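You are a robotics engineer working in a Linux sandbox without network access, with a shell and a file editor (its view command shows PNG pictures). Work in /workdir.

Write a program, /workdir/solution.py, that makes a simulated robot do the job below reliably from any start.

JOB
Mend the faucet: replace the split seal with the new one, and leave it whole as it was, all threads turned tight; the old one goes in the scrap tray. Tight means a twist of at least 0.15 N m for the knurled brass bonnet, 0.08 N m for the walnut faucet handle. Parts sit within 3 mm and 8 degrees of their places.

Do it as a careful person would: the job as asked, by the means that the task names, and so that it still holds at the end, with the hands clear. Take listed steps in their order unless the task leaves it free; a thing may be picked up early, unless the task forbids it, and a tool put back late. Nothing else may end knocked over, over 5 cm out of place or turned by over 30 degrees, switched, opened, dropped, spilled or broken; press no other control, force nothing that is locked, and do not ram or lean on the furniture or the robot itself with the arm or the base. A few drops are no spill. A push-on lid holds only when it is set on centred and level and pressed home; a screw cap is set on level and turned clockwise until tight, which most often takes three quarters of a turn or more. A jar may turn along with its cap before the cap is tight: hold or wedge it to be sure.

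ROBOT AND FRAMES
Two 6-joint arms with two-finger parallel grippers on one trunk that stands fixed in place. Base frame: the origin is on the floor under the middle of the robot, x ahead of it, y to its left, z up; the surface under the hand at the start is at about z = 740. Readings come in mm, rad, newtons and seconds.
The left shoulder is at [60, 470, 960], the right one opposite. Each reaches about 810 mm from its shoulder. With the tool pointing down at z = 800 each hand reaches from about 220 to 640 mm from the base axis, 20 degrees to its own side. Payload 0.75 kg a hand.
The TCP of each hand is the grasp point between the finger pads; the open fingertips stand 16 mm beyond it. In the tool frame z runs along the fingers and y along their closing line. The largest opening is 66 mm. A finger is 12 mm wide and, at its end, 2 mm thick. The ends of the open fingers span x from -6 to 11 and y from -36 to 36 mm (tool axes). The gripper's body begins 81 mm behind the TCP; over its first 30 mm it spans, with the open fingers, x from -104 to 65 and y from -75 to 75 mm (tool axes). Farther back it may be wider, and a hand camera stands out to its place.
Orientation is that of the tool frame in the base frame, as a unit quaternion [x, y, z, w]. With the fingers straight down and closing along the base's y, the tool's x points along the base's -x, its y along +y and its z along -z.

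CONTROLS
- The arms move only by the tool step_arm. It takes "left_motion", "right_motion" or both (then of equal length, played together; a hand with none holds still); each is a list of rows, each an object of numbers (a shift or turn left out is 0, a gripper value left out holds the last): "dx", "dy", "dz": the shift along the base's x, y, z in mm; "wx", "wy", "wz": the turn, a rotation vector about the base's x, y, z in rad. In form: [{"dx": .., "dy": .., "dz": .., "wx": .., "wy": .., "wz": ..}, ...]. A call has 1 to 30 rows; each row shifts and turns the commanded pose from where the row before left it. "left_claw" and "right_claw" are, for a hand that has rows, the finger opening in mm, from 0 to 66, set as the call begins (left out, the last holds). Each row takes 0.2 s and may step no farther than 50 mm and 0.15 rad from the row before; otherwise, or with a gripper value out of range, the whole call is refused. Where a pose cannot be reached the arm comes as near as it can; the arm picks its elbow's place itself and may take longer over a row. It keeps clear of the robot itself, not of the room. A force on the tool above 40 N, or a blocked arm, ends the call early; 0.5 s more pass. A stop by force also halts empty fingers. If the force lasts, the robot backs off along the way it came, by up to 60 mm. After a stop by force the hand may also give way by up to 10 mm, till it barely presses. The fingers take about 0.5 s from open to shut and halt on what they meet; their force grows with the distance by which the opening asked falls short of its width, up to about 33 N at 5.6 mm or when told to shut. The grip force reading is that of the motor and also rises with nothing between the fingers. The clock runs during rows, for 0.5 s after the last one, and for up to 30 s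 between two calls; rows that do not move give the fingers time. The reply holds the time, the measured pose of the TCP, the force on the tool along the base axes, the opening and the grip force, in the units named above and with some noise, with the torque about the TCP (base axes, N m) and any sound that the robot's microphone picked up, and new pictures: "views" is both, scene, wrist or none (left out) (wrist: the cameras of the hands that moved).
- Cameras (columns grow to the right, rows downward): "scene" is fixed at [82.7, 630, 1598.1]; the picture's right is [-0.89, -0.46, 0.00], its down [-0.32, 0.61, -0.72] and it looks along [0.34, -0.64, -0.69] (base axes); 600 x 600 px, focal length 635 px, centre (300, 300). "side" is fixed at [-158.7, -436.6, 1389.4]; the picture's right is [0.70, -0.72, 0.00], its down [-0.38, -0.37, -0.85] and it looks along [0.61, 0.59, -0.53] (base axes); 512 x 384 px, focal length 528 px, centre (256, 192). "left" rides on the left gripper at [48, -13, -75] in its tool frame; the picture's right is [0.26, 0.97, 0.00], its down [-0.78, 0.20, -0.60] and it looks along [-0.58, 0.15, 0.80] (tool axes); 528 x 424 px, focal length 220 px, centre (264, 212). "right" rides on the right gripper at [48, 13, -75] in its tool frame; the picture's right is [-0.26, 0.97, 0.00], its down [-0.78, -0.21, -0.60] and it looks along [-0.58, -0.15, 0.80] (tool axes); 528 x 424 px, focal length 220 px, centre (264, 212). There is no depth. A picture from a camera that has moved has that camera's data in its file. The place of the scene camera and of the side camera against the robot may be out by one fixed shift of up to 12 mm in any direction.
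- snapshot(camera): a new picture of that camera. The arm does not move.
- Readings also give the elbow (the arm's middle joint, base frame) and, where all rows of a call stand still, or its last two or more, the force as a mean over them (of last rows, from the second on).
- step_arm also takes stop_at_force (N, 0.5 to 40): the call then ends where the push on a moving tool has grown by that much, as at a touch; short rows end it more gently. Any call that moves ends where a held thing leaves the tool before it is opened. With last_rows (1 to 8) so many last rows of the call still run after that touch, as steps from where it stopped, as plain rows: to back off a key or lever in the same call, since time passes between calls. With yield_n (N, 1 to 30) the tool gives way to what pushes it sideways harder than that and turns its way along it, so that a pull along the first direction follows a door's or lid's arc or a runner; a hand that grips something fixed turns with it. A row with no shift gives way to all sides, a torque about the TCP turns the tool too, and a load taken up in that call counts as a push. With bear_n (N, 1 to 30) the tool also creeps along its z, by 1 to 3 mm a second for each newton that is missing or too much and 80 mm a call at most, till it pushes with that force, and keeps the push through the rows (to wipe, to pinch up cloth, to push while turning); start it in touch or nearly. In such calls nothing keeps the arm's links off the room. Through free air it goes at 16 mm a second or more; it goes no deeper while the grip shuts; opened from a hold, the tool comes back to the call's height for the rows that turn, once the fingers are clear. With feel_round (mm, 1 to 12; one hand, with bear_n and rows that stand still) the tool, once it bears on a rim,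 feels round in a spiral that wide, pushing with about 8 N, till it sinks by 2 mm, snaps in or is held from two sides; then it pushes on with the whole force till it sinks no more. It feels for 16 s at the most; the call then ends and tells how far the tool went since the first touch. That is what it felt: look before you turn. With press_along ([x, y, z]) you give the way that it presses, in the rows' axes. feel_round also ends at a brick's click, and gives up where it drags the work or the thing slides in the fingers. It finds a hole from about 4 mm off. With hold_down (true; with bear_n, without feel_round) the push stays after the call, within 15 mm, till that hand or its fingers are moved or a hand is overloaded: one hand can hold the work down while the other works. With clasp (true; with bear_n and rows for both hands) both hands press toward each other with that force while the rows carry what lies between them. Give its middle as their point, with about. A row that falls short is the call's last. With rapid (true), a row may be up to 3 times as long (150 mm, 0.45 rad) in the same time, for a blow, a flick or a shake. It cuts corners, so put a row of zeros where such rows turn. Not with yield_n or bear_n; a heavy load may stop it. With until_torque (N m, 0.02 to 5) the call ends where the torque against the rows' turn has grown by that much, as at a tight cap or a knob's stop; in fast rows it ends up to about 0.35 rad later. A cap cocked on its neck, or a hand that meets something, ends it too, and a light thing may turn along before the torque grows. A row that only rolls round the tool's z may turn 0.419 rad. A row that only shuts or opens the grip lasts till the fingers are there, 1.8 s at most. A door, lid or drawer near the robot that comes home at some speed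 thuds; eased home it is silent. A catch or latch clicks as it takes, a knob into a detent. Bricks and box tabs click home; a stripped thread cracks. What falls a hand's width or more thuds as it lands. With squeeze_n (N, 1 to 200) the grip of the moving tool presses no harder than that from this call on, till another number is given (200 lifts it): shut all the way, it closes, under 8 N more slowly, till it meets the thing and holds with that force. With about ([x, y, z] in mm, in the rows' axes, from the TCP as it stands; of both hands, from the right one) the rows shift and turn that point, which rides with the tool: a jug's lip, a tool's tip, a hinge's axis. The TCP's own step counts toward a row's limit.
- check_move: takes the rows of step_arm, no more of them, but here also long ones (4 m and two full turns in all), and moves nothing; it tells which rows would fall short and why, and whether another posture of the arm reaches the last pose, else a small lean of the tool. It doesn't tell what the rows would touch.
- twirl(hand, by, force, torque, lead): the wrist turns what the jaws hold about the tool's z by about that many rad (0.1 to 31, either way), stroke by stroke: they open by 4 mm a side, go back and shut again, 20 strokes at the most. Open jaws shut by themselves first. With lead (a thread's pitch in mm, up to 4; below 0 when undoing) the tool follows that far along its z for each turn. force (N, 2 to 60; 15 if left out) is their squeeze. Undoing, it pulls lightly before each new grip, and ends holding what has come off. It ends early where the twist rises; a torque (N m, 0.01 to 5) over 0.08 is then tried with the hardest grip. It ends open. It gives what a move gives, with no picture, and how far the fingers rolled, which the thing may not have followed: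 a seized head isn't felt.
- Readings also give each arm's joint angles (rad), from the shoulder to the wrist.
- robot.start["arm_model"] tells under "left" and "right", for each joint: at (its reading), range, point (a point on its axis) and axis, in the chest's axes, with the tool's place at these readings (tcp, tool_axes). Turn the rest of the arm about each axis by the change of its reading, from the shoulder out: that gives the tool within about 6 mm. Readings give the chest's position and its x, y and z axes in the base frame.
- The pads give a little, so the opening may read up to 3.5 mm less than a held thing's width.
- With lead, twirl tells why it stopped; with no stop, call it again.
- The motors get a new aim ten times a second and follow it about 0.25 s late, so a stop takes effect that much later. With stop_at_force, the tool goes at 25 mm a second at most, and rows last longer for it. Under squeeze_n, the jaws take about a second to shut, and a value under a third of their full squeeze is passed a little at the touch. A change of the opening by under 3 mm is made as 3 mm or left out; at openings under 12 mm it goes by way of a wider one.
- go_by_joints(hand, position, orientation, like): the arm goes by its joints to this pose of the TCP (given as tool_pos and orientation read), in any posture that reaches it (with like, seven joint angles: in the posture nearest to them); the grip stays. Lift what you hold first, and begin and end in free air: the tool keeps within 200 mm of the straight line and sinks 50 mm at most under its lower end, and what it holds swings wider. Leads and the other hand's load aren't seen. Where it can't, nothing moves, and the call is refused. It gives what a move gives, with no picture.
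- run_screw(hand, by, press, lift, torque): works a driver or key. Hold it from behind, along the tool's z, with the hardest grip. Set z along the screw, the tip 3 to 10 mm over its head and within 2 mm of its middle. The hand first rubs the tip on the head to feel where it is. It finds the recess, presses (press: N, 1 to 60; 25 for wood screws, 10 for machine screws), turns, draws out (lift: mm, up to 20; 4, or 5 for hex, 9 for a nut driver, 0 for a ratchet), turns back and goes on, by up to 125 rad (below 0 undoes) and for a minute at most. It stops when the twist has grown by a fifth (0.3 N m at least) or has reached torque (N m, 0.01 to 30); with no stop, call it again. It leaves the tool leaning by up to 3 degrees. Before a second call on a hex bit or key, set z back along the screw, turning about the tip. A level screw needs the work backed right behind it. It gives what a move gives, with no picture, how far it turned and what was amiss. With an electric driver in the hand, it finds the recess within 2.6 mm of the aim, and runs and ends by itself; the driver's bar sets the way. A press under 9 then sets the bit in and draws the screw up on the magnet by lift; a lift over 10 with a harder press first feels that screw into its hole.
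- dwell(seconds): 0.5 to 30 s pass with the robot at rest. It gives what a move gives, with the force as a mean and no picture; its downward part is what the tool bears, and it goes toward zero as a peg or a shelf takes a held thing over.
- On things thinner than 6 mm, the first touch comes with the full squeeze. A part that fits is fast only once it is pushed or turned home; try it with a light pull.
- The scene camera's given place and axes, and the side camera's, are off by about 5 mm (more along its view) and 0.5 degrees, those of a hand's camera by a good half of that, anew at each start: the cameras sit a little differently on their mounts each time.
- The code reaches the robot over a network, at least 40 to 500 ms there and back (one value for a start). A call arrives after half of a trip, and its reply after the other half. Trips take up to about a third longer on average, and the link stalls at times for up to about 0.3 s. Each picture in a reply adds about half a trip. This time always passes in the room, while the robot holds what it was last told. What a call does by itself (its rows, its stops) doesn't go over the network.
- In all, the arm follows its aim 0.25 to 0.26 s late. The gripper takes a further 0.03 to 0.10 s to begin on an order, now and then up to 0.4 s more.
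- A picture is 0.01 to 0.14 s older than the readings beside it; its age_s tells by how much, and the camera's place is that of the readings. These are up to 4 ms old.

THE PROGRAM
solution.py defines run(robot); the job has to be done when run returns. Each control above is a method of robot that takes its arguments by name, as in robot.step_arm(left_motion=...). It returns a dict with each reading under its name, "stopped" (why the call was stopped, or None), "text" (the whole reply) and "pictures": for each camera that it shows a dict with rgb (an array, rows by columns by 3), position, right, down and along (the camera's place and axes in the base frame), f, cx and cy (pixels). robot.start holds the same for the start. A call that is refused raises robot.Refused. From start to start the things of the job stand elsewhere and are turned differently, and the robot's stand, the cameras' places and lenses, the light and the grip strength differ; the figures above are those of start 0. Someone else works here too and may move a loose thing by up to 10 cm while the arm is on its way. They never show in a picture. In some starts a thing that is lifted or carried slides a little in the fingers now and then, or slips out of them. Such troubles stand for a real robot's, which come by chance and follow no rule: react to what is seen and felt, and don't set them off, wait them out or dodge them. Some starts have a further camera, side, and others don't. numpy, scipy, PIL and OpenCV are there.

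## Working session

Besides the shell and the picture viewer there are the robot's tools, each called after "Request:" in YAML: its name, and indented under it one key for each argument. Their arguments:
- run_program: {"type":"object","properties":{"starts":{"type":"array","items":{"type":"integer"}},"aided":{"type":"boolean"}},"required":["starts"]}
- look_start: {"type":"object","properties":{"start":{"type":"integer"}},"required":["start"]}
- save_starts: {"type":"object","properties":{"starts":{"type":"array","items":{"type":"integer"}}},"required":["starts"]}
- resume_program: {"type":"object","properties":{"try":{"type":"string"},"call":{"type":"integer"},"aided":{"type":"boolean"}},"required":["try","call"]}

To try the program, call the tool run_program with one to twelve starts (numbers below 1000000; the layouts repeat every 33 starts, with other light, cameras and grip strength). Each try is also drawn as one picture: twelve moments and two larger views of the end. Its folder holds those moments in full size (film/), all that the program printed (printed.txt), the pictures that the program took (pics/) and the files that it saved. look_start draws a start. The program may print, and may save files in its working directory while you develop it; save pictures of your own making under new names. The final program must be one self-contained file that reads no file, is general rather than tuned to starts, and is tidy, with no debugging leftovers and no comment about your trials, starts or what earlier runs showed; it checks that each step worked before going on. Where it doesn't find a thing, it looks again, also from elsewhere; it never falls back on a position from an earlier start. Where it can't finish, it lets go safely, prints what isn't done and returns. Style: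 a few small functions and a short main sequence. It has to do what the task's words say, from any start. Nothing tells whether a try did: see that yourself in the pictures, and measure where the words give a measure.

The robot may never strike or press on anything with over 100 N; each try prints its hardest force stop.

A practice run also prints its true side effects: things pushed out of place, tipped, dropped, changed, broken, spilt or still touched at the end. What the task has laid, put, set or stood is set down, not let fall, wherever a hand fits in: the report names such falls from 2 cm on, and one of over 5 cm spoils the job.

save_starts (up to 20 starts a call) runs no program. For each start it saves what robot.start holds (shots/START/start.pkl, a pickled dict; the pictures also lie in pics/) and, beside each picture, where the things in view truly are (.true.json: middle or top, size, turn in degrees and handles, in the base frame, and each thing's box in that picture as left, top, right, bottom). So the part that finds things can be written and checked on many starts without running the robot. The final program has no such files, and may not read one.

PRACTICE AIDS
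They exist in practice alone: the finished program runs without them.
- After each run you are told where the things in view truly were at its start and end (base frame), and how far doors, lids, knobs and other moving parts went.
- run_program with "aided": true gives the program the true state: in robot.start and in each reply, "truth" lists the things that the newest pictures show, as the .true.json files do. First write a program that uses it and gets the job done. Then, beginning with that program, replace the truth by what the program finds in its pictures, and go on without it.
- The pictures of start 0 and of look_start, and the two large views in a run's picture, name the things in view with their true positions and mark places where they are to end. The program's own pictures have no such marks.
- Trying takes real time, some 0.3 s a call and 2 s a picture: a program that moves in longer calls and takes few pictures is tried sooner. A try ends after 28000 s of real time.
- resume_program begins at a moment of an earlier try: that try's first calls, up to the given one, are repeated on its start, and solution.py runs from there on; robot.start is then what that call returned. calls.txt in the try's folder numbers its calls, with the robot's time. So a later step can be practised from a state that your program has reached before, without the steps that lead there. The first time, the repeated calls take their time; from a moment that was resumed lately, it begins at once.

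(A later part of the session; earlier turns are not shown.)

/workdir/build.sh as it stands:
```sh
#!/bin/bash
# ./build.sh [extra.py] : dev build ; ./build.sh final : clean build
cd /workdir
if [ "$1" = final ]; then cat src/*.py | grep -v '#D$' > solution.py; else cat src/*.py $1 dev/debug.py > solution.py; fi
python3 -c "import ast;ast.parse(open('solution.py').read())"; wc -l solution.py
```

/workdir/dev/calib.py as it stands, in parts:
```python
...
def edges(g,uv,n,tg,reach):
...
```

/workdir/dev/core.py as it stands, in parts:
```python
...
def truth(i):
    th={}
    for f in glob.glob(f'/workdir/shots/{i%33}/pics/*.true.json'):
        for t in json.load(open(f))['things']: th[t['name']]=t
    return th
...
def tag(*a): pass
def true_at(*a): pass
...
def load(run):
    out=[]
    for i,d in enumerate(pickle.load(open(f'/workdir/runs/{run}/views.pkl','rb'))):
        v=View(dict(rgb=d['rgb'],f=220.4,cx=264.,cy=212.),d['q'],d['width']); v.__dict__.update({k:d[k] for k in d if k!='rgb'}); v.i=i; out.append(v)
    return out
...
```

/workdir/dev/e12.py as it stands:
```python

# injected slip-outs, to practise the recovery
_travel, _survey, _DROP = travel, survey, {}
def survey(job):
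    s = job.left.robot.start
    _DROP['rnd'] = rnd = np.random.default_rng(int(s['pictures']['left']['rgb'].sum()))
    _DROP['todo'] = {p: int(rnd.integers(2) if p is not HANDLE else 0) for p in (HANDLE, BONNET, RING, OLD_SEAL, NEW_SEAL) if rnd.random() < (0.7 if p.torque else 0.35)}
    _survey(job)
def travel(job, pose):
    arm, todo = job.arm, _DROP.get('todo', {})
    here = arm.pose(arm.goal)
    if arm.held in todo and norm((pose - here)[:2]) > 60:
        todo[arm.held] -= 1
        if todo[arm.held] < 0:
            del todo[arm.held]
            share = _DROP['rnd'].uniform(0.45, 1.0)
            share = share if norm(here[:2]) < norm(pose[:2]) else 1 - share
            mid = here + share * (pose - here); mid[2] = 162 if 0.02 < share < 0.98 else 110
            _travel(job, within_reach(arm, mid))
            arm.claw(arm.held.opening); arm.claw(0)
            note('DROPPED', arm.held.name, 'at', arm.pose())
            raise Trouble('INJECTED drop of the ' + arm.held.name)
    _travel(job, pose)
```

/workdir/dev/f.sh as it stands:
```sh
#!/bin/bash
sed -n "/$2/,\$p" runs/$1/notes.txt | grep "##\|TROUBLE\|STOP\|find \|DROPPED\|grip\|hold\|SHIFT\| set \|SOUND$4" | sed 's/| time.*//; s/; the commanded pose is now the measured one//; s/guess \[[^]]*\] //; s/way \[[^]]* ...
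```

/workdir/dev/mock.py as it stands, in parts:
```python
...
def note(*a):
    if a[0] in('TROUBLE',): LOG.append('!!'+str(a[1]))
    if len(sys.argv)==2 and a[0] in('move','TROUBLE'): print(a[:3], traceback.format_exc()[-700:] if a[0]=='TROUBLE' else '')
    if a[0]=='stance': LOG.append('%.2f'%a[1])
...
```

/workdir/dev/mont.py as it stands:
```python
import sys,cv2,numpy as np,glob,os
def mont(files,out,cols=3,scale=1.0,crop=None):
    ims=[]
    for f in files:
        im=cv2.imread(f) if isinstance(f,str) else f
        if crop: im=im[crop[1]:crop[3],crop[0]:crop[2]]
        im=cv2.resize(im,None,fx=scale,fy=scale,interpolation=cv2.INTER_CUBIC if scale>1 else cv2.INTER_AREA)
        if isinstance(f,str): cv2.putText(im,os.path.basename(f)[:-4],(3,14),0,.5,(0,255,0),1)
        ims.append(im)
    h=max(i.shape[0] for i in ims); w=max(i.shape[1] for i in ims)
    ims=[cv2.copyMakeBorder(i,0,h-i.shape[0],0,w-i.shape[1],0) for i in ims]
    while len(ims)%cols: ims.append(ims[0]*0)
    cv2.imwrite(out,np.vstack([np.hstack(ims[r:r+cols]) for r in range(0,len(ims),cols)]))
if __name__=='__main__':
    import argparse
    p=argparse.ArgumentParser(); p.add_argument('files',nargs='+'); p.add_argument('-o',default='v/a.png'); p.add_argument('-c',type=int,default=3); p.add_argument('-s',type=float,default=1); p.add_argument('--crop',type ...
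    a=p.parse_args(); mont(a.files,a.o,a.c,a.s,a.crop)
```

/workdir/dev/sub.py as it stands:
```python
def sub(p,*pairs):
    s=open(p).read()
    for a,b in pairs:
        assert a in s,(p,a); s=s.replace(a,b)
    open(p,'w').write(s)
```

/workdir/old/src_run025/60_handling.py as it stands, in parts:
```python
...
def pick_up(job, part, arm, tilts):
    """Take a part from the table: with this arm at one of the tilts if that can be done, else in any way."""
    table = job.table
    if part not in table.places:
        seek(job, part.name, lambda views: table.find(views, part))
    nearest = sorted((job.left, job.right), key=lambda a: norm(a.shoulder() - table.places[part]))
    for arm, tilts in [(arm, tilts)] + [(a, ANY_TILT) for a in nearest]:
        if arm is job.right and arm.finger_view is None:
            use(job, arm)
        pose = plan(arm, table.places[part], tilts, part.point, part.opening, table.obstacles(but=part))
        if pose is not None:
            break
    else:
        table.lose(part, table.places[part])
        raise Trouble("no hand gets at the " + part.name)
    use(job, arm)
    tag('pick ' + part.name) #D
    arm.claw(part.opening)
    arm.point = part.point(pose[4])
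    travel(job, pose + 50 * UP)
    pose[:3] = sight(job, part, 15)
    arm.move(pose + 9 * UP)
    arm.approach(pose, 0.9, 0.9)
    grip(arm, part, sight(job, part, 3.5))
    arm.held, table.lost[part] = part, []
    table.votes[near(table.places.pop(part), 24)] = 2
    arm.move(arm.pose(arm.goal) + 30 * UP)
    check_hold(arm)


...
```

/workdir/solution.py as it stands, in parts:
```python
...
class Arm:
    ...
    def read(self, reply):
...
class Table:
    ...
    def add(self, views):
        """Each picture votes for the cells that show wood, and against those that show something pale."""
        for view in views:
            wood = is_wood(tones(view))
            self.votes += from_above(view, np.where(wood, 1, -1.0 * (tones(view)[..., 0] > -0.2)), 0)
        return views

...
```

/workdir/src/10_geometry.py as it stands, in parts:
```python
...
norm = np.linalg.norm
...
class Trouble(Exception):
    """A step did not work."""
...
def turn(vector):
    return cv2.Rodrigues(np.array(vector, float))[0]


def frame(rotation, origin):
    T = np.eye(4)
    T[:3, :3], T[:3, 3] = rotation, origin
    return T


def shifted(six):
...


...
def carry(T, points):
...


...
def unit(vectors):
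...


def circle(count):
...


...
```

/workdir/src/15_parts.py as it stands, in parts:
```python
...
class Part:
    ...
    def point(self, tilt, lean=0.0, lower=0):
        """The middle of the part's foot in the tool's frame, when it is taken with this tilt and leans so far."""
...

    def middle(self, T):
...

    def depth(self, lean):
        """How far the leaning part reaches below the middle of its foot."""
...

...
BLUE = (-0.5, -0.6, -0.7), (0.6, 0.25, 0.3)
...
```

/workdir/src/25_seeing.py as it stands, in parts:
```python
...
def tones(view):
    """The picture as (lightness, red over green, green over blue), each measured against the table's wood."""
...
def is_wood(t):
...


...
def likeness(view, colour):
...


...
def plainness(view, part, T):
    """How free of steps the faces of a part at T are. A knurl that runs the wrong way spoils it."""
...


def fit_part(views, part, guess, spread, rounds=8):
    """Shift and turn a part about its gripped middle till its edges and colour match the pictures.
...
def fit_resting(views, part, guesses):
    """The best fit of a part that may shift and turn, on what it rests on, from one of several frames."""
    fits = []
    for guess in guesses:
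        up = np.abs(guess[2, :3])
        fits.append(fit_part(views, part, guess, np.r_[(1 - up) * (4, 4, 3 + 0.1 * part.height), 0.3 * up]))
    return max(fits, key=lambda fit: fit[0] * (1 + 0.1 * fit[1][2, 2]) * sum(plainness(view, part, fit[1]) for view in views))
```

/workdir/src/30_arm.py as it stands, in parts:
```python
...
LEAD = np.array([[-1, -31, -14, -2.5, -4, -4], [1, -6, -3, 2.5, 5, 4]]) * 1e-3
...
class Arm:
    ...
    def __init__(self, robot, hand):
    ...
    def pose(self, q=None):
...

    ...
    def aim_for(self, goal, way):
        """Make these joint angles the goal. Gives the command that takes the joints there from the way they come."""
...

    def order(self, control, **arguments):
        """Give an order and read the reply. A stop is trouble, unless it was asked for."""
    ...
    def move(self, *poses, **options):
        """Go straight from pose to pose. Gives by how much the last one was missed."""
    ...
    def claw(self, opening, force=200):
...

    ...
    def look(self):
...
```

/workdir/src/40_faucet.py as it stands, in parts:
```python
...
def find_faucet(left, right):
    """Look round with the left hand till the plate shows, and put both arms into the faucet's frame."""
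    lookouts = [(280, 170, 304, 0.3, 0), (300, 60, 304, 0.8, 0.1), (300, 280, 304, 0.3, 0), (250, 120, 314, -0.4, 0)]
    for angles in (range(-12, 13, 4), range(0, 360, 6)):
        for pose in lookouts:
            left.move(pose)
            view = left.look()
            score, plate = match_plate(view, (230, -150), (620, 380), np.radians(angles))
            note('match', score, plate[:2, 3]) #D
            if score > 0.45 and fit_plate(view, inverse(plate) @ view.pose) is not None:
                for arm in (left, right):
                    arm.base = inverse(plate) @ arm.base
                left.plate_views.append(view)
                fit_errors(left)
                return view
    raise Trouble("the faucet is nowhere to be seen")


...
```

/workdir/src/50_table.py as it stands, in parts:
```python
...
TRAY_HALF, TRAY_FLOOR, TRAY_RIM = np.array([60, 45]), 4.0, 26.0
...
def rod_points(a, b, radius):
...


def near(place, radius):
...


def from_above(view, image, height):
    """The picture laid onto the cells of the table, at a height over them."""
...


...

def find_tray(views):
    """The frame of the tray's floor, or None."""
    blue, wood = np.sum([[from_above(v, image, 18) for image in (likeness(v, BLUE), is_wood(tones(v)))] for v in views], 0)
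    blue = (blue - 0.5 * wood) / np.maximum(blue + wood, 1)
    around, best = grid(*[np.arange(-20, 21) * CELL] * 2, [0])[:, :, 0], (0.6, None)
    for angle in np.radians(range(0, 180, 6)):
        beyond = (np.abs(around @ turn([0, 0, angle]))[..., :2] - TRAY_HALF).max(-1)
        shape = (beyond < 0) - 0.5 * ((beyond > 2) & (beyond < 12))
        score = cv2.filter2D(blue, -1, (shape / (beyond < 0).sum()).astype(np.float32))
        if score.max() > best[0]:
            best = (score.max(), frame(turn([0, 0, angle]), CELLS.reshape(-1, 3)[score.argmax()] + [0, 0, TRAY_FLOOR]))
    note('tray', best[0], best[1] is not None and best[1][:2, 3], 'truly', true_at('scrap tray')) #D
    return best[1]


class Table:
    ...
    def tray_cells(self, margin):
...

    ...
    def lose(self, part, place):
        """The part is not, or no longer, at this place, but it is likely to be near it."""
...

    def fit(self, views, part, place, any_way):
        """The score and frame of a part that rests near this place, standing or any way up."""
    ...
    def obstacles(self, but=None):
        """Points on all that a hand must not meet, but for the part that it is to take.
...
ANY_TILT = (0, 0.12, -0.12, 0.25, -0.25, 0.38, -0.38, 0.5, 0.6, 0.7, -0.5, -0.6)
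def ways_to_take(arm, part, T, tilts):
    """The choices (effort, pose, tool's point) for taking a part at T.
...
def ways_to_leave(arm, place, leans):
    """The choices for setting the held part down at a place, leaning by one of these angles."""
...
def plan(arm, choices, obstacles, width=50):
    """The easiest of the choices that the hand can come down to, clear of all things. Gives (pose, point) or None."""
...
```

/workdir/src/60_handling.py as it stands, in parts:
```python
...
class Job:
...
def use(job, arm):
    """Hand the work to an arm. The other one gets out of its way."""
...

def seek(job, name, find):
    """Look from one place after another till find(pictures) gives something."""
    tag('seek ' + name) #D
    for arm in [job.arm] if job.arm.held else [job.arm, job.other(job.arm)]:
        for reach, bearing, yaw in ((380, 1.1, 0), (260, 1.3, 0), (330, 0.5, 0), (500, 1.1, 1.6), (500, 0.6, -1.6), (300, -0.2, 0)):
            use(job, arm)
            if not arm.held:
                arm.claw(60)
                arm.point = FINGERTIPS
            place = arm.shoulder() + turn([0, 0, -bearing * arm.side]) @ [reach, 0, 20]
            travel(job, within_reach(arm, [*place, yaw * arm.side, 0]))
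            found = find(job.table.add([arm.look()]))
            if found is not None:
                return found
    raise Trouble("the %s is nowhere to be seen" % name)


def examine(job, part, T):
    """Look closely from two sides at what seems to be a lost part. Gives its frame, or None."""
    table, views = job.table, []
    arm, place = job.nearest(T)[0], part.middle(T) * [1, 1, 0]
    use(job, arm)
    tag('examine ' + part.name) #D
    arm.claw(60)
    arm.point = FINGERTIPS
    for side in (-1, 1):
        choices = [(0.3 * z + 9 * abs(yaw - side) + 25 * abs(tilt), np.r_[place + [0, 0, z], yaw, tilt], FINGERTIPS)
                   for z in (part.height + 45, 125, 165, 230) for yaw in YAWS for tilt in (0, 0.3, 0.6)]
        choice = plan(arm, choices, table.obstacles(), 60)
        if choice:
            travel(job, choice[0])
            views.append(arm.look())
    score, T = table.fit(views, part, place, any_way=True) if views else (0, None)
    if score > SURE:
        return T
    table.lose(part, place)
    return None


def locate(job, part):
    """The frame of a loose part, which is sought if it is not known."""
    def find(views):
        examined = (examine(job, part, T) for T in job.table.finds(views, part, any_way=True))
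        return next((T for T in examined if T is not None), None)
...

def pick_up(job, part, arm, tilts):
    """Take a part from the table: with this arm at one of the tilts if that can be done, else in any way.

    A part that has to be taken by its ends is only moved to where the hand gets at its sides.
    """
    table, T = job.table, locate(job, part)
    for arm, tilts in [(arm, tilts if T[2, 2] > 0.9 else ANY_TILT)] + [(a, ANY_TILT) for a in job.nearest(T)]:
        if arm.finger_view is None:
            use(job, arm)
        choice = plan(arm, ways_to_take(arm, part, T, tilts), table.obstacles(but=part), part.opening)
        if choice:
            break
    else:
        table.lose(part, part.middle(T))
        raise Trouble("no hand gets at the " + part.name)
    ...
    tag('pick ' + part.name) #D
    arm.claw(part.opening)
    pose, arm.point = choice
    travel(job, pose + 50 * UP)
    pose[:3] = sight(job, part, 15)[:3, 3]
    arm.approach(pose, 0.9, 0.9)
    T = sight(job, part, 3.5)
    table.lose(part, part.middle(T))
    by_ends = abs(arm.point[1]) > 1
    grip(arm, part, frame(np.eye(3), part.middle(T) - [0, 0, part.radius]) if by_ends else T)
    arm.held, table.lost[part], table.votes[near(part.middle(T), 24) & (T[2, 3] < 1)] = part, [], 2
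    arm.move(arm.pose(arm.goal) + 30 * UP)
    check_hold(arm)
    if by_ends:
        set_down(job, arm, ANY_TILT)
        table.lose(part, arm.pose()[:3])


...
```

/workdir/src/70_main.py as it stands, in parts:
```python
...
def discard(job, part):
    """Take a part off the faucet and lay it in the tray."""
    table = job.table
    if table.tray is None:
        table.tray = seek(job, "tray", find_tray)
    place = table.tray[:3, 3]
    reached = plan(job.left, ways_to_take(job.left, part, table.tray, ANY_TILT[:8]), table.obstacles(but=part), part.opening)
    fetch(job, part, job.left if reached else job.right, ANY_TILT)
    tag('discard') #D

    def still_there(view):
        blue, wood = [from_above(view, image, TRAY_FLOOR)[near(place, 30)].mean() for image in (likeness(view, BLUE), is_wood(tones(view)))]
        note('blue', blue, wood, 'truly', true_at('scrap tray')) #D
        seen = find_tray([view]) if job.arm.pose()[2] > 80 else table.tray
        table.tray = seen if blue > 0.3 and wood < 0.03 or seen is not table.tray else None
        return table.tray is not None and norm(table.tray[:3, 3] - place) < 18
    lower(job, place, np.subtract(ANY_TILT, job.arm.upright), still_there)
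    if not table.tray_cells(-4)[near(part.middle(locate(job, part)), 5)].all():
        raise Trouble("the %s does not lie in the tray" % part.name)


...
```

```bash
cd /workdir && for s in 67 70 71; do echo "== $s"; grep -B6 -A12 "TROUBLE" runs/030_start$s/notes.txt | grep "##\|TROUBLE\|STOP\|find \|grip\|hold\|SHIFT\| set \|SOUND" | sed 's/| time.*//; s/; the commanded pose is now the measured one//; s/  */ /g; s/\[ /[/g' | cut -c1-170; done; grep -h "MOVED" runs/030*/notes.txt
```

```text
== 67
309 find split seal guess [26. -244.] score 0.65 [27.3 -242. 8.5] axis [0. 0. 1.] truly [28. -241. 4.]
309 ## pick new seal t=499
312 find new seal guess [-94.9 -207.2] score 0.16 [-93. -182.8 4.5] axis [0. 0. 1.] truly [-99. -170. 0.] tilt 1
312 TROUBLE the new seal is not where it was truly [-99. -170. 0.] tilt 1
315 ## seek new seal t=511
318 find new seal guess [-102. -140.] score 0.66 [-102.5 -143.5 9.7] axis [-0.7 0.7 0. ] truly [-101. -142. 0.]
318 ## examine new seal t=515
== 70
439 ## pick new seal t=747
442 find new seal guess [-112.5 -93.9] score 0.00 [-130.4 -90.2 4.5] axis [0. 0. 1.] truly [-127. -155. 0.] tilt 5
442 TROUBLE the new seal is not where it was truly [-127. -155. 0.] tilt 5
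445 ## seek new seal t=760
448 find new seal guess [-134. -184.] score 0.63 [-136.5 -182.8 9.7] axis [0.5 0.9 0. ] truly [-134. -185. 0.]
449 ## examine new seal t=773
== 71
699 find handle guess [-111.8 12.7] score 0.64 [-111.6 12.3 42. ] axis [0. 0. 1.] truly [-112. 13. 0.]
700 grip handle point [24.9 0. 70.7] upright 0.36 truly [-112. 12. 0.] tilt 1
701 STOP stopped in row 3 (left hand): the held thing left the tool [-113.9 13.8 30.4 0. 0.4] 0.00 
701 TROUBLE the left arm was stopped (stopped in row 3 (left hand): the held thing left the tool) truly [-116. 12. 0.]
704 ## seek handle t=1007
707 find handle guess [-122. 16.] score 0.61 [-115.4 12.7 42. ] axis [0. 0. 1.] truly [-116. 12. 0.]
707 find handle guess [-190. -372.] score 0.48 [-184.2 -413.4 12.5] axis [-0.2 1. 0.1] truly [-116. 12. 0.]
707 find handle guess [-194. -344.] score 0.41 [-193.3 -369.6 17.8] axis [0.2 -1. 0.1] truly [-116. 12. 0.]
707 ## examine handle t=1012
726 find handle guess [-115.7 12.1] score 0.62 [-115.5 11.7 42. ] axis [0. 0. 1.] truly [-116. 12. 0.]
727 grip handle point [24.9 -0. 71. ] upright 0.36 truly [-116. 12. 0.]
728 STOP stopped in row 3 (left hand): the held thing left the tool [-116.6 13.4 28.9 0. 0.4] 0.00 
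728 TROUBLE the left arm was stopped (stopped in row 3 (left hand): the held thing left the tool) truly [-117. 12. 0.]
731 ## seek handle t=1055
734 find handle guess [-122. 16.] score 0.63 [-116.9 12.9 42. ] axis [0. 0. 1.] truly [-117. 12. 0.]
734 find handle guess [-190. -372.] score 0.47 [-190.1 -378.5 28.1] axis [0.2 -1. 0.1] truly [-117. 12. 0.]
734 find handle guess [250. -376.] score 0.56 [236.9 -365.8 27.3] axis [1. -0.2 0.1] truly [-117. 12. 0.]
734 ## examine handle t=1060
253 MOVED scrap tray [450.0, 18.0, 753.0] [442.0, 18.0, 753.0]
254 MOVED scrap tray [442.0, 18.0, 753.0] [440.0, 19.0, 753.0]
```

```bash
cd /workdir && awk '$1>=690 && $1<=760' runs/030_start71/notes.txt | grep -v "view \|plate\|errors" | sed 's/way \[[^]]*\] //; s/dq \[[^]]*\] //; s/| time.*//; s/  */ /g; s/\[ /[/g' | cut -c1-150 | head -60; echo; awk '$1>=236 && $1<=258' runs/030_start74/notes.txt | grep -v "view \|plate\|errors" | sed 's/way \[[^]]*\] //; s/dq \[[^]]*\] //; s/| time.*//; s/  */ /g; s/\[ /[/g' | cut -c1-150
```

```text
690 move l [-112.3 12.9 50. 0. 0.3] miss [-2. 0.5 -0.1] Fz 5.00 tw 0.05 w 48.60
691 find handle guess [-112.3 12.9] score 0.62 [-111.8 12.7 42. ] axis [0. 0. 1.] truly [-112. 13. 0.]
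692 move l [-111.8 12.7 9. 0. 0.3] miss [0.1 2.1 0.3] Fz 3.80 tw -0.10 w 48.60
695 approach 1 [-111.8 12.7 0. 0. 0.3] first [-1.3 0. -2.1] miss [-1. -0.4 -1.6] trim [1.6 -1.9 6.9 -1.3 -6.2 3.4] t 997.20
698 approach 2 [-111.8 12.7 0. 0. 0.3] first [-0.1 0.4 -1.2] miss [-0. -0.1 0.3] trim [1.7 -2.2 6.7 -1.3 -5.9 3.5] t 999.70
699 find handle guess [-111.8 12.7] score 0.64 [-111.6 12.3 42. ] axis [0. 0. 1.] truly [-112. 13. 0.]
700 claw 0 200 w 29.70 33.00 moved [0.1 -0.5 -0.1]
700 grip handle point [24.9 0. 70.7] upright 0.36 truly [-112. 12. 0.] tilt 1
701 STOP stopped in row 3 (left hand): the held thing left the tool; the commanded pose is now the measured one [-113.9 13.8 30.4 0. 0.4] 0.00 
701 TROUBLE the left arm was stopped (stopped in row 3 (left hand): the held thing left the tool; the commanded pose is now the measured one) truly [-
703 claw 38 200 w 38.10 0.10 moved [-0.3 -0.8 0.1]
704 move l [-113.9 13.8 60.4 0. 0.4] miss [3.3 -2.1 4.1] Fz -7.60 tw -0.05 w 38.10
704 ## seek handle t=1007
705 claw 60 200 w 59.80 0.00 moved [1. 1.1 -0.1]
706 move l [-242.8 73.2 240.7 0. 0. ] miss [0.6 -1. 1.6] Fz -6.80 tw -0.01 w 59.80
707 find handle guess [-122. 16.] score 0.61 [-115.4 12.7 42. ] axis [0. 0. 1.] truly [-116. 12. 0.]
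707 find handle guess [-190. -372.] score 0.48 [-184.2 -413.4 12.5] axis [-0.2 1. 0.1] truly [-116. 12. 0.]
707 find handle guess [-194. -344.] score 0.41 [-193.3 -369.6 17.8] axis [0.2 -1. 0.1] truly [-116. 12. 0.]
707 ## examine handle t=1012
708 claw 60 200 w 59.80 0.20 moved [0. 0. 0.]
709 move l [-115.4 12.7 125. -1. 0. ] miss [-1. 0.1 1.2] Fz 4.00 tw 0.04 w 59.80
711 move l [-115.4 12.7 125. 1. 0. ] miss [0.1 0.9 3.1] Fz 4.40 tw 0.06 w 59.80
712 find handle guess [-115.4 12.7] score 0.60 [-115.5 11.9 42. ] axis [0. 0. 1.] truly [-116. 12. 0.]
712 ## pick handle t=1029
713 claw 49.60 200 w 50.00 0.00 moved [-0.3 0.3 -1.6]
714 move l [-115.5 11.9 50. 0. 0.3] miss [1.6 0.4 1.3] Fz 4.80 tw -0.00 w 50.00
715 find handle guess [-115.5 11.9] score 0.64 [-115.7 12.1 42. ] axis [0. 0. 1.] truly [-116. 12. 0.]
716 move l [-115.7 12.1 9. 0. 0.3] miss [0.8 -0. 2.4] Fz 3.60 tw -0.04 w 50.00
719 approach 1 [-115.7 12.1 0. 0. 0.3] first [-0.5 0.5 -1.3] miss [-0.6 0.4 -1. ] trim [1.9 -1.7 8.2 -1.2 -7.1 3.7] t 1042.10
722 approach 2 [-115.7 12.1 0. 0. 0.3] first [0.1 0.1 -0.6] miss [0.5 -0.8 0.7] trim [2.1 -1.5 6.2 -1.2 -6.2 3.7] t 1044.60
725 approach 3 [-115.7 12.1 0. 0. 0.3] first [-0.6 0.6 -1. ] miss [-0.6 0.1 0.1] trim [2.5 -2.2 7.3 -1.1 -6.2 4. ] t 1047.10
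726 find handle guess [-115.7 12.1] score 0.62 [-115.5 11.7 42. ] axis [0. 0. 1.] truly [-116. 12. 0.]
727 claw 0 200 w 29.40 32.80 moved [0.1 0.1 -0. ]
727 grip handle point [24.9 -0. 71. ] upright 0.36 truly [-116. 12. 0.]
728 STOP stopped in row 3 (left hand): the held thing left the tool; the commanded pose is now the measured one [-116.6 13.4 28.9 0. 0.4] 0.00 
728 TROUBLE the left arm was stopped (stopped in row 3 (left hand): the held thing left the tool; the commanded pose is now the measured one) truly [-
730 claw 38 200 w 38.10 0.00 moved [-0.3 -0.8 0.1]
731 move l [-116.6 13.4 58.9 0. 0.4] miss [1.6 -1.1 3.7] Fz -7.10 tw -0.04 w 38.10
731 ## seek handle t=1055
732 claw 60 200 w 59.80 0.00 moved [0.7 -0.3 0.4]
733 move l [-242.8 73.2 240.7 0. 0. ] miss [0.7 -1. 1.7] Fz -5.50 tw 0.00 w 59.80
734 find handle guess [-122. 16.] score 0.63 [-116.9 12.9 42. ] axis [0. 0. 1.] truly [-117. 12. 0.]
734 find handle guess [-190. -372.] score 0.47 [-190.1 -378.5 28.1] axis [0.2 -1. 0.1] truly [-117. 12. 0.]
734 find handle guess [250. -376.] score 0.56 [236.9 -365.8 27.3] axis [1. -0.2 0.1] truly [-117. 12. 0.]
734 ## examine handle t=1060
735 claw 60 200 w 59.80 0.10 moved [0. 0. 0.]
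736 move l [-116.9 12.9 125. -1. 0. ] miss [-0.1 -0.1 1.1] Fz 3.20 tw 0.01 w 59.80
738 move l [-116.9 12.9 125. 1. 0. ] miss [-0.7 2.3 1.9] Fz 5.10 tw -0.03 w 59.80
739 find handle guess [-116.9 12.9] score 0.58 [-117.2 12.3 42. ] axis [0. 0. 1.] truly [-117. 12. 0.]
739 ## pick handle t=1078
740 claw 49.60 200 w 50.00 0.10 moved [-0.4 0.6 -0.8]
741 move l [-117.2 12.3 50. 0. 0.3] miss [-0.3 0.7 0.5] Fz 5.10 tw -0.05 w 50.00
742 find handle guess [-117.2 12.3] score 0.62 [-117.3 12.5 42. ] axis [0. 0. 1.] truly [-117. 12. 0.]
743 move l [-117.3 12.5 9. 0. 0.3] miss [0.3 -0.4 1.1] Fz 4.50 tw 0.06 w 50.00
746 approach 1 [-117.3 12.5 0. 0. 0.3] first [-0.2 0.4 -1.3] miss [-0.2 0.7 -1. ] trim [2.1 -1.7 8.7 -1.2 -7.4 3.8] t 1091.40
749 approach 2 [-117.3 12.5 0. 0. 0.3] first [0.2 -0.3 -0.6] miss [0.3 -0.6 0.4] trim [2.3 -1.5 7.3 -1.2 -6.8 3.9] t 1093.90
750 find handle guess [-117.3 12.5] score 0.59 [-117.3 12.1 42. ] axis [0. 0. 1.] truly [-117. 12. 0.]
751 claw 0 200 w 29.70 33.30 moved [-1. -1.5 -0.1]
751 grip handle point [24.4 0. 70.7] upright 0.36 truly [-118. 11. 0.]
752 move l [-117.2 12.4 31.1 0. 0.4] miss [1.4 -1.3 3.4] Fz -9.10 tw -0.03 w 29.70

236 move l [1.6 -1. 135.6 0. 0. ] miss [2. -1.2 4.2] Fz -7.40 tw -0.01 w 18.80
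237 move l [1.8 -1. 140.6 0. 0. ] miss [2.1 -1. 5.3] Fz -6.60 tw 0.04 w 18.80
238 move l [1.9 -1. 145.6 0. 0. ] miss [2.1 -1.2 5.6] Fz -6.70 tw 0.05 w 18.80
239 move l [2. -1.1 150.6 0. 0. ] miss [1.5 -0.8 4.7] Fz -6.90 tw 0.03 w 18.80
240 move l [1.8 -1. 155.6 0. 0. ] miss [1.3 -0.5 5. ] Fz -6.60 tw 0.05 w 18.80
241 hold split seal 0.69 [0.3 -0. 0.7] at [0.4 -0.6 151.7] truly [1. -1. 150.]
241 ## discard t=431
242 move l [-18. -144. 114. -0.7 0.1] miss [1.4 -0.1 2.3] Fz 0.70 tw -0.02 w 18.80
243 hold split seal 0.71 [0.3 -0. -0.5] at [-19.4 -144.4 111.2] truly [-19. -144. 109.] tilt 7
243 blue 0.89 0.00 truly [-20. -142. 0.]
243 tray 0.92 [-18. -144.] truly [-20. -142. 0.]
244 move l [-18. -144. 35.1 -0.7 0.1] miss [0.6 0.5 1.7] Fz 3.60 tw -0.04 w 18.80
245 hold split seal 0.68 [0.2 0. -0.1] at [-18.7 -144.4 33.4] truly [-19. -144. 31.] tilt 7
245 blue 0.77 0.00 truly [-20. -142. 0.]
246 move l [-18. -144. 21.1 -0.7 0.1] miss [1.1 0. 1.4] Fz 4.80 tw -0.05 w 18.80
249 approach 1 [-18. -144. 12.1 -0.7 0.1] first [0. -0.3 1.1] miss [-0.4 0. 1.6] trim [0.9 -1.6 3.9 0. -1. 0.9] t 442.90
250 move l [-18. -144. 3.1 -0.7 0.1] miss [-0.8 1.2 -0.7] Fz 5.50 tw -0.04 w 18.80
251 move l [-18. -144. 0.1 -0.7 0.1] miss [-1.1 1.6 -3.5] Fz 8.00 tw -0.00 w 18.60
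251 set split seal [-16.9 -145.6 3.6 -0.7 0.1] upright 0.01 truly [-17. -144. 4.]
253 MOVED scrap tray [450.0, 18.0, 753.0] [442.0, 18.0, 753.0]
253 claw 37.40 200 w 37.60 0.10 moved [1.3 -0. -0.2]
254 MOVED scrap tray [442.0, 18.0, 753.0] [440.0, 19.0, 753.0]
254 move l [-16.9 -145.6 51.6 -0.7 0.1] miss [2.1 -2.5 7.6] Fz -8.00 tw 0.01 w 37.80
255 find split seal guess [-18. -144.] score 0.66 [-26.7 -143.3 8.5] axis [0. 0. 1.] truly [-27. -143. 4.]
256 move l [-203.8 241.1 300. 0. 0. ] miss [2. -0.7 -3.8] Fz 4.60 tw -0.03 w 37.80
256 ## survey t=457
257 move r [-121.3 -201.5 254. 0.9 0. ] miss [-1.1 2.1 1. ] Fz -7.10 tw -0.03 w 65.90
```

```bash
cd /workdir && cp -r src old/src_run030 && ./build.sh final && python3 -m pyflakes solution.py 2>&1 | head; python3 - <<'E'
import ast,re
s=open('solution.py').read()
t=ast.parse(s)
names=set()
for n in ast.walk(t):
    if isinstance(n,(ast.FunctionDef,ast.ClassDef)): names.add(n.name)
    if isinstance(n,ast.Name) and isinstance(n.ctx,ast.Store): names.add(n.id)
    if isinstance(n,ast.Attribute) and isinstance(n.ctx,ast.Store): names.add(n.attr)
    if isinstance(n,ast.arg): names.add(n.arg)
print([n for n in sorted(names) if len(re.findall(r'\b%s\b'%n,s))<2])
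print('long funcs',[(n.name,n.end_lineno-n.lineno+1) for n in ast.walk(t) if isinstance(n,ast.FunctionDef) and n.end_lineno-n.lineno>21])
print(len([n for n in ast.walk(t) if isinstance(n,ast.FunctionDef)]))
E
grep -n '.\{121,\}' src/*.py | grep -v '#D$' | cut -c1-200
```

```text
1439 solution.py
python3.13: No module named pyflakes
['run']
long funcs [('pick_up', 31)]
141
src/15_parts.py:9:    def __init__(self, name, profile, colour, seat, entry, level, force=200, torque=0.0, sides=24, slope=0.0, lean=0.55):
src/15_parts.py:27:        return max(radius * abs(np.sin(lean)) - z * np.cos(lean) for radius, z in self.profile + [(self.profile[1][0], 0)])
src/15_parts.py:31:        turns = [(0, 0)] + [(k * np.pi / 4, np.pi / 2 - self.slope) for k in range(8)] + [(0, np.pi)] * bool(self.torque)
src/15_parts.py:32:        return [frame(turn([0, 0, yaw]), place) @ shifted([-np.sin(lean) * self.height / 2, 0, self.depth(lean), 0, lean, 0])
src/25_seeing.py:43:    return (edges[:, 0], edges[:, 1]), ((a[1:] + a[:-1] + b[1:] + b[:-1])[facing] / 4, unit(b - a)[1:][facing]), areas[facing]
src/25_seeing.py:91:    return max(fits, key=lambda fit: fit[0] * (1 + 0.1 * fit[1][2, 2]) * sum(plainness(view, part, fit[1]) for view in views))
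src/30_arm.py:121:            self.order(self.robot.go_by_joints, hand=self.hand, position=T[:3, 3].tolist(), like=np.insert(aim, 2, 0).tolist(),
src/30_arm.py:147:                    aims.append(self.aim_for(goal, np.clip(self.way + 5 * (goal - self.goal) / (LEAD[1] - LEAD[0]), 0, 1)))
src/50_table.py:64:    blue, wood = np.sum([[from_above(v, image, 18) for image in (likeness(v, BLUE), is_wood(tones(v)))] for v in views], 0)
src/50_table.py:78:    """What is known of the table: bare wood, the tray, the loose parts' frames, and the heights of those on the stem."""
src/50_table.py:180:        points += [rod_points(T[:3, 3], carry(T, [0, 0, part.height]), part.radius) for part, T in parts if part is not but]
src/50_table.py:203:    return [(effort + 25 * abs(tilt - lean) + 2 * abs(yaw), np.r_[T[:3, 3], yaw, tilt], part.point(tilt, lean, lower) + [0, aside, 0])
src/50_table.py:209:    return [(60 * abs(lean) + 2 * abs(yaw), np.r_[place + [0, 0, arm.held.depth(lean)], yaw, arm.upright + lean], arm.point)
src/50_table.py:242:        users = (arm, ways_to_leave(arm, spot, leans)), (next_arm, ways_to_take(next_arm, part, frame(np.eye(3), spot), tilts))
src/60_handling.py:32:    """Go to a pose. Unless it is close by, the way leads over the faucet, and over the leaflet if it comes near that."""
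src/60_handling.py:65:        for reach, bearing, yaw in ((380, 1.1, 0), (260, 1.3, 0), (330, 0.5, 0), (500, 1.1, 1.6), (500, 0.6, -1.6), (300, -0.2, 0)):
src/60_handling.py:312:            lag = way * arm.move(*[pose + np.r_[1.3 * c[:2], 0, -0.033 * i, 0] for i, c in enumerate(circle(6))], pose - [0, 0, 0, 0.2, 0])[2]
src/70_main.py:37:    reached = plan(job.left, ways_to_take(job.left, part, table.tray, ANY_TILT[:8]), table.obstacles(but=part), part.opening)
src/70_main.py:42:        blue, wood = [from_above(view, image, TRAY_FLOOR)[near(place, 30)].mean() for image in (likeness(view, BLUE), is_wood(tones(view)))]
src/70_main.py:125:        print("Stopped: %s. Not done: %s." % (trouble, ", ".join(step.__name__ + " the " + part.name for step, part in steps)))
```

```bash
cd /workdir && cat dev/core.py | head -50; cat dev/sub.py; cat dev/an32.py | head -40
```

```text
import glob,pickle,sys,json
sys.path.insert(0,'/workdir/dev')
for _f in sorted(glob.glob('/workdir/src/*.py')): exec(compile(open(_f).read(),_f,'exec'))
from mont import mont
np.set_printoptions(precision=2,suppress=True,linewidth=200)
def truth(i):
    th={}
    for f in glob.glob(f'/workdir/shots/{i%33}/pics/*.true.json'):
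        for t in json.load(open(f))['things']: th[t['name']]=t
    return th
def campose(p): return frame(squared_up([p['right'],p['down'],p['along']]),p['position'])
def toolpose(r,h): return frame(Rotation.from_quat(r[h+'_orientation']).as_matrix(),r[h+'_tool_pos'])
def show(view,pts=(),s=3,c=None,size=(520,400),gamma=1,pose=None,px=()):
    im=cv2.resize((255*(view.rgb[...,::-1]/255)**gamma).astype('u1'),None,fx=s,fy=s,interpolation=cv2.INTER_CUBIC)
    uv=view.project(np.array(pts).reshape(-1,3),pose)
    for a in uv: cv2.circle(im,tuple(map(int,np.clip((a+.5)*s,-9999,9999))),1,(0,255,0),-1)
    for a in px: cv2.circle(im,tuple(map(int,(a+.5)*s)),1,(255,0,255),-1)
    c=uv.mean(0) if c is None else np.array(c)
    return cv2.getRectSubPix(im,size,tuple(map(float,c*s)))
def note(*a): pass
def tag(*a): pass
def true_at(*a): pass
def keep(*a): pass
def load(run):
    out=[]
    for i,d in enumerate(pickle.load(open(f'/workdir/runs/{run}/views.pkl','rb'))):
        v=View(dict(rgb=d['rgb'],f=220.4,cx=264.,cy=212.),d['q'],d['width']); v.__dict__.update({k:d[k] for k in d if k!='rgb'}); v.i=i; out.append(v)
    return out
def drawfit(v,part,T,txt='',s=3,size=(260,260)):
    p=outline(part,T,v)[0][0]; im=show(v,carry(T,p),s=s,size=size,gamma=.7)
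    for k,l in enumerate(txt.split('\n')): cv2.putText(im,l,(3,13+14*k),0,.42,(255,0,0),1)
    return im
NAMES={HANDLE:'walnut faucet handle',BONNET:'knurled brass bonnet',RING:'white friction ring',OLD_SEAL:'split seal',NEW_SEAL:'new seal'}
_STATE={'time':0}
def sub(p,*pairs):
    s=open(p).read()
    for a,b in pairs:
        assert a in s,(p,a); s=s.replace(a,b)
    open(p,'w').write(s)
# offline test of Table.finds on pictures of dropped parts
from core import *
import re,time
class R:
    def __init__(s,i): s.start=pickle.load(open(f'/workdir/shots/{i%33}/start.pkl','rb'))
P={p.name:p for p in NAMES}
for run in sys.argv[1:]:
    V=load(run); F0=V[-1].F0; arm=Arm(R(int(run[9:])),'left'); arm.base=frame(np.eye(3),-F0)
    sv=[v for v in V if v.tag=='survey' and v.hand=='left']; t=Table(sv,arm.shoulder()); last={}
    f=t.finds(sv,NEW_SEAL); c=np.array(V[0].truth['new seal']['centre'])-F0 if 'new seal' in V[0].truth else np.zeros(3); print(run,'new seal',[int(norm((NEW_SEAL.middle(T)-c)[:2])) for T in f])
    for v in V:
        m=re.match('(seek|fallen) (.*)',v.tag)
        if m and m[2] in P:
            part=P[m[2]]; last[part]=last.get(part,0)+1
            if last[part]>4: continue
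            c=np.array(v.truth[NAMES[part]]['centre'])-F0; t.lost={part:[c*[1,1,0]+[40,40,0]]}
            f=t.finds([v],part,True); px=v.project(c)
            print('  ',part.name,c.round(),'px',px.round(),[int(norm((part.middle(T)-c)[:2])) for T in f],[part.middle(T)[:2].round() for T in f if norm((part.middle(T)-c)[:2])>30])
```

```bash
cd /workdir && cat > dev/an33.py <<'E'
# blue / wood round the seal after letting go in the tray
from core import *
for run in sorted(glob.glob('runs/030_*')+glob.glob('runs/027_*')+glob.glob('runs/029_*')):
    V=[v for v in load(run[5:]) if v.tag=='discard']
    if not V: continue
    out=[]
    for v in V[-2:]:
        t=v.truth.get('scrap tray'); c=np.array(t['centre'])-v.F0
        b,w=[from_above(v,im,TRAY_FLOOR)[near(c,30)].mean() for im in (likeness(v,BLUE),is_wood(tones(v)))]
        f=find_tray([v]); out.append('%.2f %.2f %s'%(b,w,None if f is None else int(norm(f[:2,3]-c[:2]))))
    print(run,out)
E
python3 dev/an33.py
```

```text
runs/027_start34 ['0.82 0.00 3', '0.86 0.00 1']
runs/027_start38 ['0.62 0.00 3', '0.86 0.00 4']
runs/027_start40 ['0.78 0.00 1', '0.82 0.00 1']
runs/027_start41 ['0.82 0.00 2', '0.81 0.00 1']
runs/027_start44 ['0.80 0.00 1', '0.75 0.00 2']
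runs/027_start45 ['0.84 0.00 0', '0.82 0.00 4']
runs/027_start53 ['0.57 0.00 1', '0.88 0.00 1']
runs/027_start62 ['0.82 0.00 3', '0.73 0.00 3']
runs/029_start35 ['0.61 0.00 None', '0.78 0.00 3']
runs/029_start36 ['0.57 0.00 None', '0.75 0.00 1']
runs/029_start39 ['0.78 0.00 5', '0.83 0.00 3']
runs/029_start43 ['0.79 0.00 4', '0.78 0.00 1']
runs/029_start46 ['0.78 0.00 1', '0.82 0.00 1']
runs/029_start50 ['0.79 0.00 1', '0.85 0.00 5']
runs/029_start51 ['0.69 0.00 3', '0.80 0.00 1']
runs/030_start65 ['0.74 0.00 2', '0.81 0.00 1']
runs/030_start66 ['0.73 0.00 3', '0.81 0.00 1']
runs/030_start67 ['0.68 0.00 3', '0.84 0.00 1']
runs/030_start68 ['0.61 0.00 None', '0.79 0.00 4']
runs/030_start69 ['0.73 0.00 None', '0.74 0.00 3']
runs/030_start70 ['0.88 0.00 4', '0.80 0.00 2']
runs/030_start71 ['0.73 0.00 1', '0.75 0.00 2']
runs/030_start72 ['0.63 0.00 5', '0.86 0.00 5']
runs/030_start73 ['0.78 0.00 1', '0.86 0.00 2']
runs/030_start74 ['0.80 0.00 2', '0.81 0.00 5']
runs/030_start75 ['0.63 0.00 None', '0.72 0.00 1']
runs/030_start76 ['0.75 0.00 4', '0.75 0.00 2']
```

```bash
cd /workdir && cat > /tmp/ed.py <<'E'
import sys; sys.path.insert(0,'dev')
from sub import sub
sub('src/15_parts.py',
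("    def __init__(self, name, profile, colour, seat, entry, level, force=200, torque=0.0, sides=24, slope=0.0, lean=0.55):",
 "    def __init__(self, name, profile, colour, seat, entry, level,\n                 force=200, torque=0.0, sides=24, slope=0.0, lean=0.55):"),
("        return max(radius * abs(np.sin(lean)) - z * np.cos(lean) for radius, z in self.profile + [(self.profile[1][0], 0)])",
 "        corners = self.profile + [(self.profile[1][0], 0)]\n        return max(radius * abs(np.sin(lean)) - z * np.cos(lean) for radius, z in corners)"),
("""        turns = [(0, 0)] + [(k * np.pi / 4, np.pi / 2 - self.slope) for k in range(8)] + [(0, np.pi)] * bool(self.torque)
        return [frame(turn([0, 0, yaw]), place) @ shifted([-np.sin(lean) * self.height / 2, 0, self.depth(lean), 0, lean, 0])
                for yaw, lean in turns]""",
"""        lying = [(k * np.pi / 4, np.pi / 2 - self.slope) for k in range(8)]
        return [frame(turn([0, 0, yaw]), place)
                @ shifted([-np.sin(lean) * self.height / 2, 0, self.depth(lean), 0, lean, 0])
                for yaw, lean in [(0, 0)] + lying + [(0, np.pi)] * bool(self.torque)]"""))
sub('src/25_seeing.py',
("    return (edges[:, 0], edges[:, 1]), ((a[1:] + a[:-1] + b[1:] + b[:-1])[facing] / 4, unit(b - a)[1:][facing]), areas[facing]",
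 "    middles = (a[1:] + a[:-1] + b[1:] + b[:-1]) / 4\n    return (edges[:, 0], edges[:, 1]), (middles[facing], unit(b - a)[1:][facing]), areas[facing]"),
("""    fits = []
    for guess in guesses:
        up = np.abs(guess[2, :3])
        fits.append(fit_part(views, part, guess, np.r_[(1 - up) * (4, 4, 3 + 0.1 * part.height), 0.3 * up]))
    return max(fits, key=lambda fit: fit[0] * (1 + 0.1 * fit[1][2, 2]) * sum(plainness(view, part, fit[1]) for view in views))""",
"""    fits = []
    for guess in guesses:
        up = np.abs(guess[2, :3])
        score, T = fit_part(views, part, guess, np.r_[(1 - up) * (4, 4, 3 + 0.1 * part.height), 0.3 * up])
        fits.append((score * (1 + 0.1 * T[2, 2]) * sum(plainness(view, part, T) for view in views), score, T))
    return max(fits, key=lambda fit: fit[0])[1:]"""))
sub('src/30_arm.py',
("""            self.order(self.robot.go_by_joints, hand=self.hand, position=T[:3, 3].tolist(), like=np.insert(aim, 2, 0).tolist(),
                       orientation=Rotation.from_matrix(T[:3, :3]).as_quat().tolist())""",
"""            self.order(self.robot.go_by_joints, hand=self.hand, like=np.insert(aim, 2, 0).tolist(),
                       position=T[:3, 3].tolist(), orientation=Rotation.from_matrix(T[:3, :3]).as_quat().tolist())"""),
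("                    aims.append(self.aim_for(goal, np.clip(self.way + 5 * (goal - self.goal) / (LEAD[1] - LEAD[0]), 0, 1)))",
 "                    way = self.way + 5 * (goal - self.goal) / (LEAD[1] - LEAD[0])\n                    aims.append(self.aim_for(goal, way.clip(0, 1)))"))
sub('src/50_table.py',
('''def find_tray(views):
    """The frame of the tray's floor, or None."""
    blue, wood = np.sum([[from_above(v, image, 18) for image in (likeness(v, BLUE), is_wood(tones(v)))] for v in views], 0)
''','''def blue_and_wood(view, height):
    return [from_above(view, image, height) for image in (likeness(view, BLUE), is_wood(tones(view)))]


def find_tray(views):
    """The frame of the tray's floor, or None."""
    blue, wood = np.sum([blue_and_wood(view, 18) for view in views], 0)
'''),
('''"""What is known of the table: bare wood, the tray, the loose parts' frames, and the heights of those on the stem."""''',
 '''"""What is known of the table: bare wood, the tray, the frames of loose parts, the heights of mounted ones."""'''),
("        points += [rod_points(T[:3, 3], carry(T, [0, 0, part.height]), part.radius) for part, T in parts if part is not but]",
 "        points += [rod_points(T[:3, 3], carry(T, [0, 0, p.height]), p.radius) for p, T in parts if p is not but]"),
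("""    return [(effort + 25 * abs(tilt - lean) + 2 * abs(yaw), np.r_[T[:3, 3], yaw, tilt], part.point(tilt, lean, lower) + [0, aside, 0])
""","""    return [(effort + 25 * abs(tilt - lean) + 2 * abs(yaw), np.r_[T[:3, 3], yaw, tilt],
             part.point(tilt, lean, lower) + [0, aside, 0])
"""),
("""    return [(60 * abs(lean) + 2 * abs(yaw), np.r_[place + [0, 0, arm.held.depth(lean)], yaw, arm.upright + lean], arm.point)
""","""    return [(60 * abs(lean) + 2 * abs(yaw), np.r_[place + [0, 0, arm.held.depth(lean)], yaw, arm.upright + lean],
             arm.point)
"""),
("""        users = (arm, ways_to_leave(arm, spot, leans)), (next_arm, ways_to_take(next_arm, part, frame(np.eye(3), spot), tilts))
""","""        users = [(arm, ways_to_leave(arm, spot, leans)),
                 (next_arm, ways_to_take(next_arm, part, frame(np.eye(3), spot), tilts))]
"""))
sub('src/60_handling.py',
('''"""Go to a pose. Unless it is close by, the way leads over the faucet, and over the leaflet if it comes near that."""''',
 '''"""Go to a pose. Unless it is close by, the way leads over the faucet, and over the leaflet if that is near."""'''),
('''def seek(job, name, find):
    """Look from one place after another till find(pictures) gives something."""
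''','''def seek(job, name, find):
    """Look from one place after another till find(pictures) gives something."""
    lookouts = (380, 1.1, 0), (260, 1.3, 0), (330, 0.5, 0), (500, 1.1, 1.6), (500, 0.6, -1.6), (300, -0.2, 0)
'''),
("in ((380, 1.1, 0), (260, 1.3, 0), (330, 0.5, 0), (500, 1.1, 1.6), (500, 0.6, -1.6), (300, -0.2, 0)):","in lookouts:"),
("""            lag = way * arm.move(*[pose + np.r_[1.3 * c[:2], 0, -0.033 * i, 0] for i, c in enumerate(circle(6))], pose - [0, 0, 0, 0.2, 0])[2]
            pose[3] -= 0.2
""","""            wiggle = [pose + np.r_[1.3 * c[:2], 0, -0.033 * i, 0] for i, c in enumerate(circle(6))]
            pose[3] -= 0.2
            lag = way * arm.move(*wiggle, pose)[2]
"""),
('''def pick_up(job, part, arm, tilts):
    """Take a part from the table: with this arm at one of the tilts if that can be done, else in any way.

    A part that has to be taken by its ends is only moved to where the hand gets at its sides.
    """
    table, T = job.table, locate(job, part)
''','''def choose_grip(job, part, arm, tilts):
    """The arm, pose and tool's point for taking a loose part: this arm at one of the tilts if it can, else any."""
    table, T = job.table, locate(job, part)
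'''),
('''        if choice:
            break
    else:
        table.lose(part, part.middle(T))
        raise Trouble("no hand gets at the " + part.name)
    use(job, arm)
    tag('pick ' + part.name) #D
    arm.claw(part.opening)
    pose, arm.point = choice
''','''        if choice:
            return arm, *choice
    table.lose(part, part.middle(T))
    raise Trouble("no hand gets at the " + part.name)


def pick_up(job, part, arm, pose, point):
    """Take a part from the table. One that is taken by its ends is only moved to where the hand gets at its sides."""
    table = job.table
    use(job, arm)
    tag('pick ' + part.name) #D
    arm.claw(part.opening)
    arm.point = point
'''),
("    by_ends = abs(arm.point[1]) > 1\n","    by_ends = abs(point[1]) > 1\n"),
("    arm.held, table.lost[part], table.votes[near(part.middle(T), 24) & (T[2, 3] < 1)] = part, [], 2\n",
 "    arm.held, table.lost[part] = part, []\n    table.votes[near(part.middle(T), 24) & (T[2, 3] < 1)] = 2\n"),
("            pick_up(job, part, arm, tilts)","            pick_up(job, part, *choose_grip(job, part, arm, tilts))"))
sub('src/70_main.py',
("""    reached = plan(job.left, ways_to_take(job.left, part, table.tray, ANY_TILT[:8]), table.obstacles(but=part), part.opening)
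""","""    choices = ways_to_take(job.left, part, table.tray, ANY_TILT[:8])
    reached = plan(job.left, choices, table.obstacles(but=part), part.opening)
"""),
("""        blue, wood = [from_above(view, image, TRAY_FLOOR)[near(place, 30)].mean() for image in (likeness(view, BLUE), is_wood(tones(view)))]
        note('blue', blue, wood, 'truly', true_at('scrap tray')) #D
        seen = find_tray([view]) if job.arm.pose()[2] > 80 else table.tray
        table.tray = seen if blue > 0.3 and wood < 0.03 or seen is not table.tray else None
""","""        blue, wood = [cells[near(place, 30)].mean() for cells in blue_and_wood(view, TRAY_FLOOR)]
        note('blue', blue, wood, 'truly', true_at('scrap tray')) #D
        if job.arm.pose()[2] > 80 or blue < 0.3 or wood > 0.03:
            table.tray = find_tray([view])
"""),
("""    if not table.tray_cells(-4)[near(part.middle(locate(job, part)), 5)].all():
""","""    if not (still_there(job.arm.look()) and table.tray_cells(-4)[near(part.middle(locate(job, part)), 5)].all()):
"""),
("""        print("Stopped: %s. Not done: %s." % (trouble, ", ".join(step.__name__ + " the " + part.name for step, part in steps)))
""","""        undone = ", ".join("%s the %s" % (step.__name__, part.name) for step, part in steps)
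        print("Stopped: %s. Not done: %s." % (trouble, undone))
"""))
E
python3 /tmp/ed.py && grep -n '.\{121,\}' src/*.py | grep -v '#D$' | cut -c1-200; python3 dev/mock.py 0 5 30 | cut -c1-300; sed -n '/^def discard/,/^def mount/p' src/70_main.py
```

```text
0 [470. 110.] 365 9s 
5 [470.  60.] 455 10s 
30 [420.  10.] 454 15s 
def discard(job, part):
    """Take a part off the faucet and lay it in the tray."""
    table = job.table
    if table.tray is None:
        table.tray = seek(job, "tray", find_tray)
    place = table.tray[:3, 3]
    choices = ways_to_take(job.left, part, table.tray, ANY_TILT[:8])
    reached = plan(job.left, choices, table.obstacles(but=part), part.opening)
    fetch(job, part, job.left if reached else job.right, ANY_TILT)
    tag('discard') #D

    def still_there(view):
        blue, wood = [cells[near(place, 30)].mean() for cells in blue_and_wood(view, TRAY_FLOOR)]
        note('blue', blue, wood, 'truly', true_at('scrap tray')) #D
        if job.arm.pose()[2] > 80 or blue < 0.3 or wood > 0.03:
            table.tray = find_tray([view])
        return table.tray is not None and norm(table.tray[:3, 3] - place) < 18
    lower(job, place, np.subtract(ANY_TILT, job.arm.upright), still_there)
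    if not (still_there(job.arm.look()) and table.tray_cells(-4)[near(part.middle(locate(job, part)), 5)].all()):
        raise Trouble("the %s does not lie in the tray" % part.name)


def mount(job, part):
```

```bash
cd /workdir && ./build.sh dev/e12.py
```

```text
1567 solution.py
```

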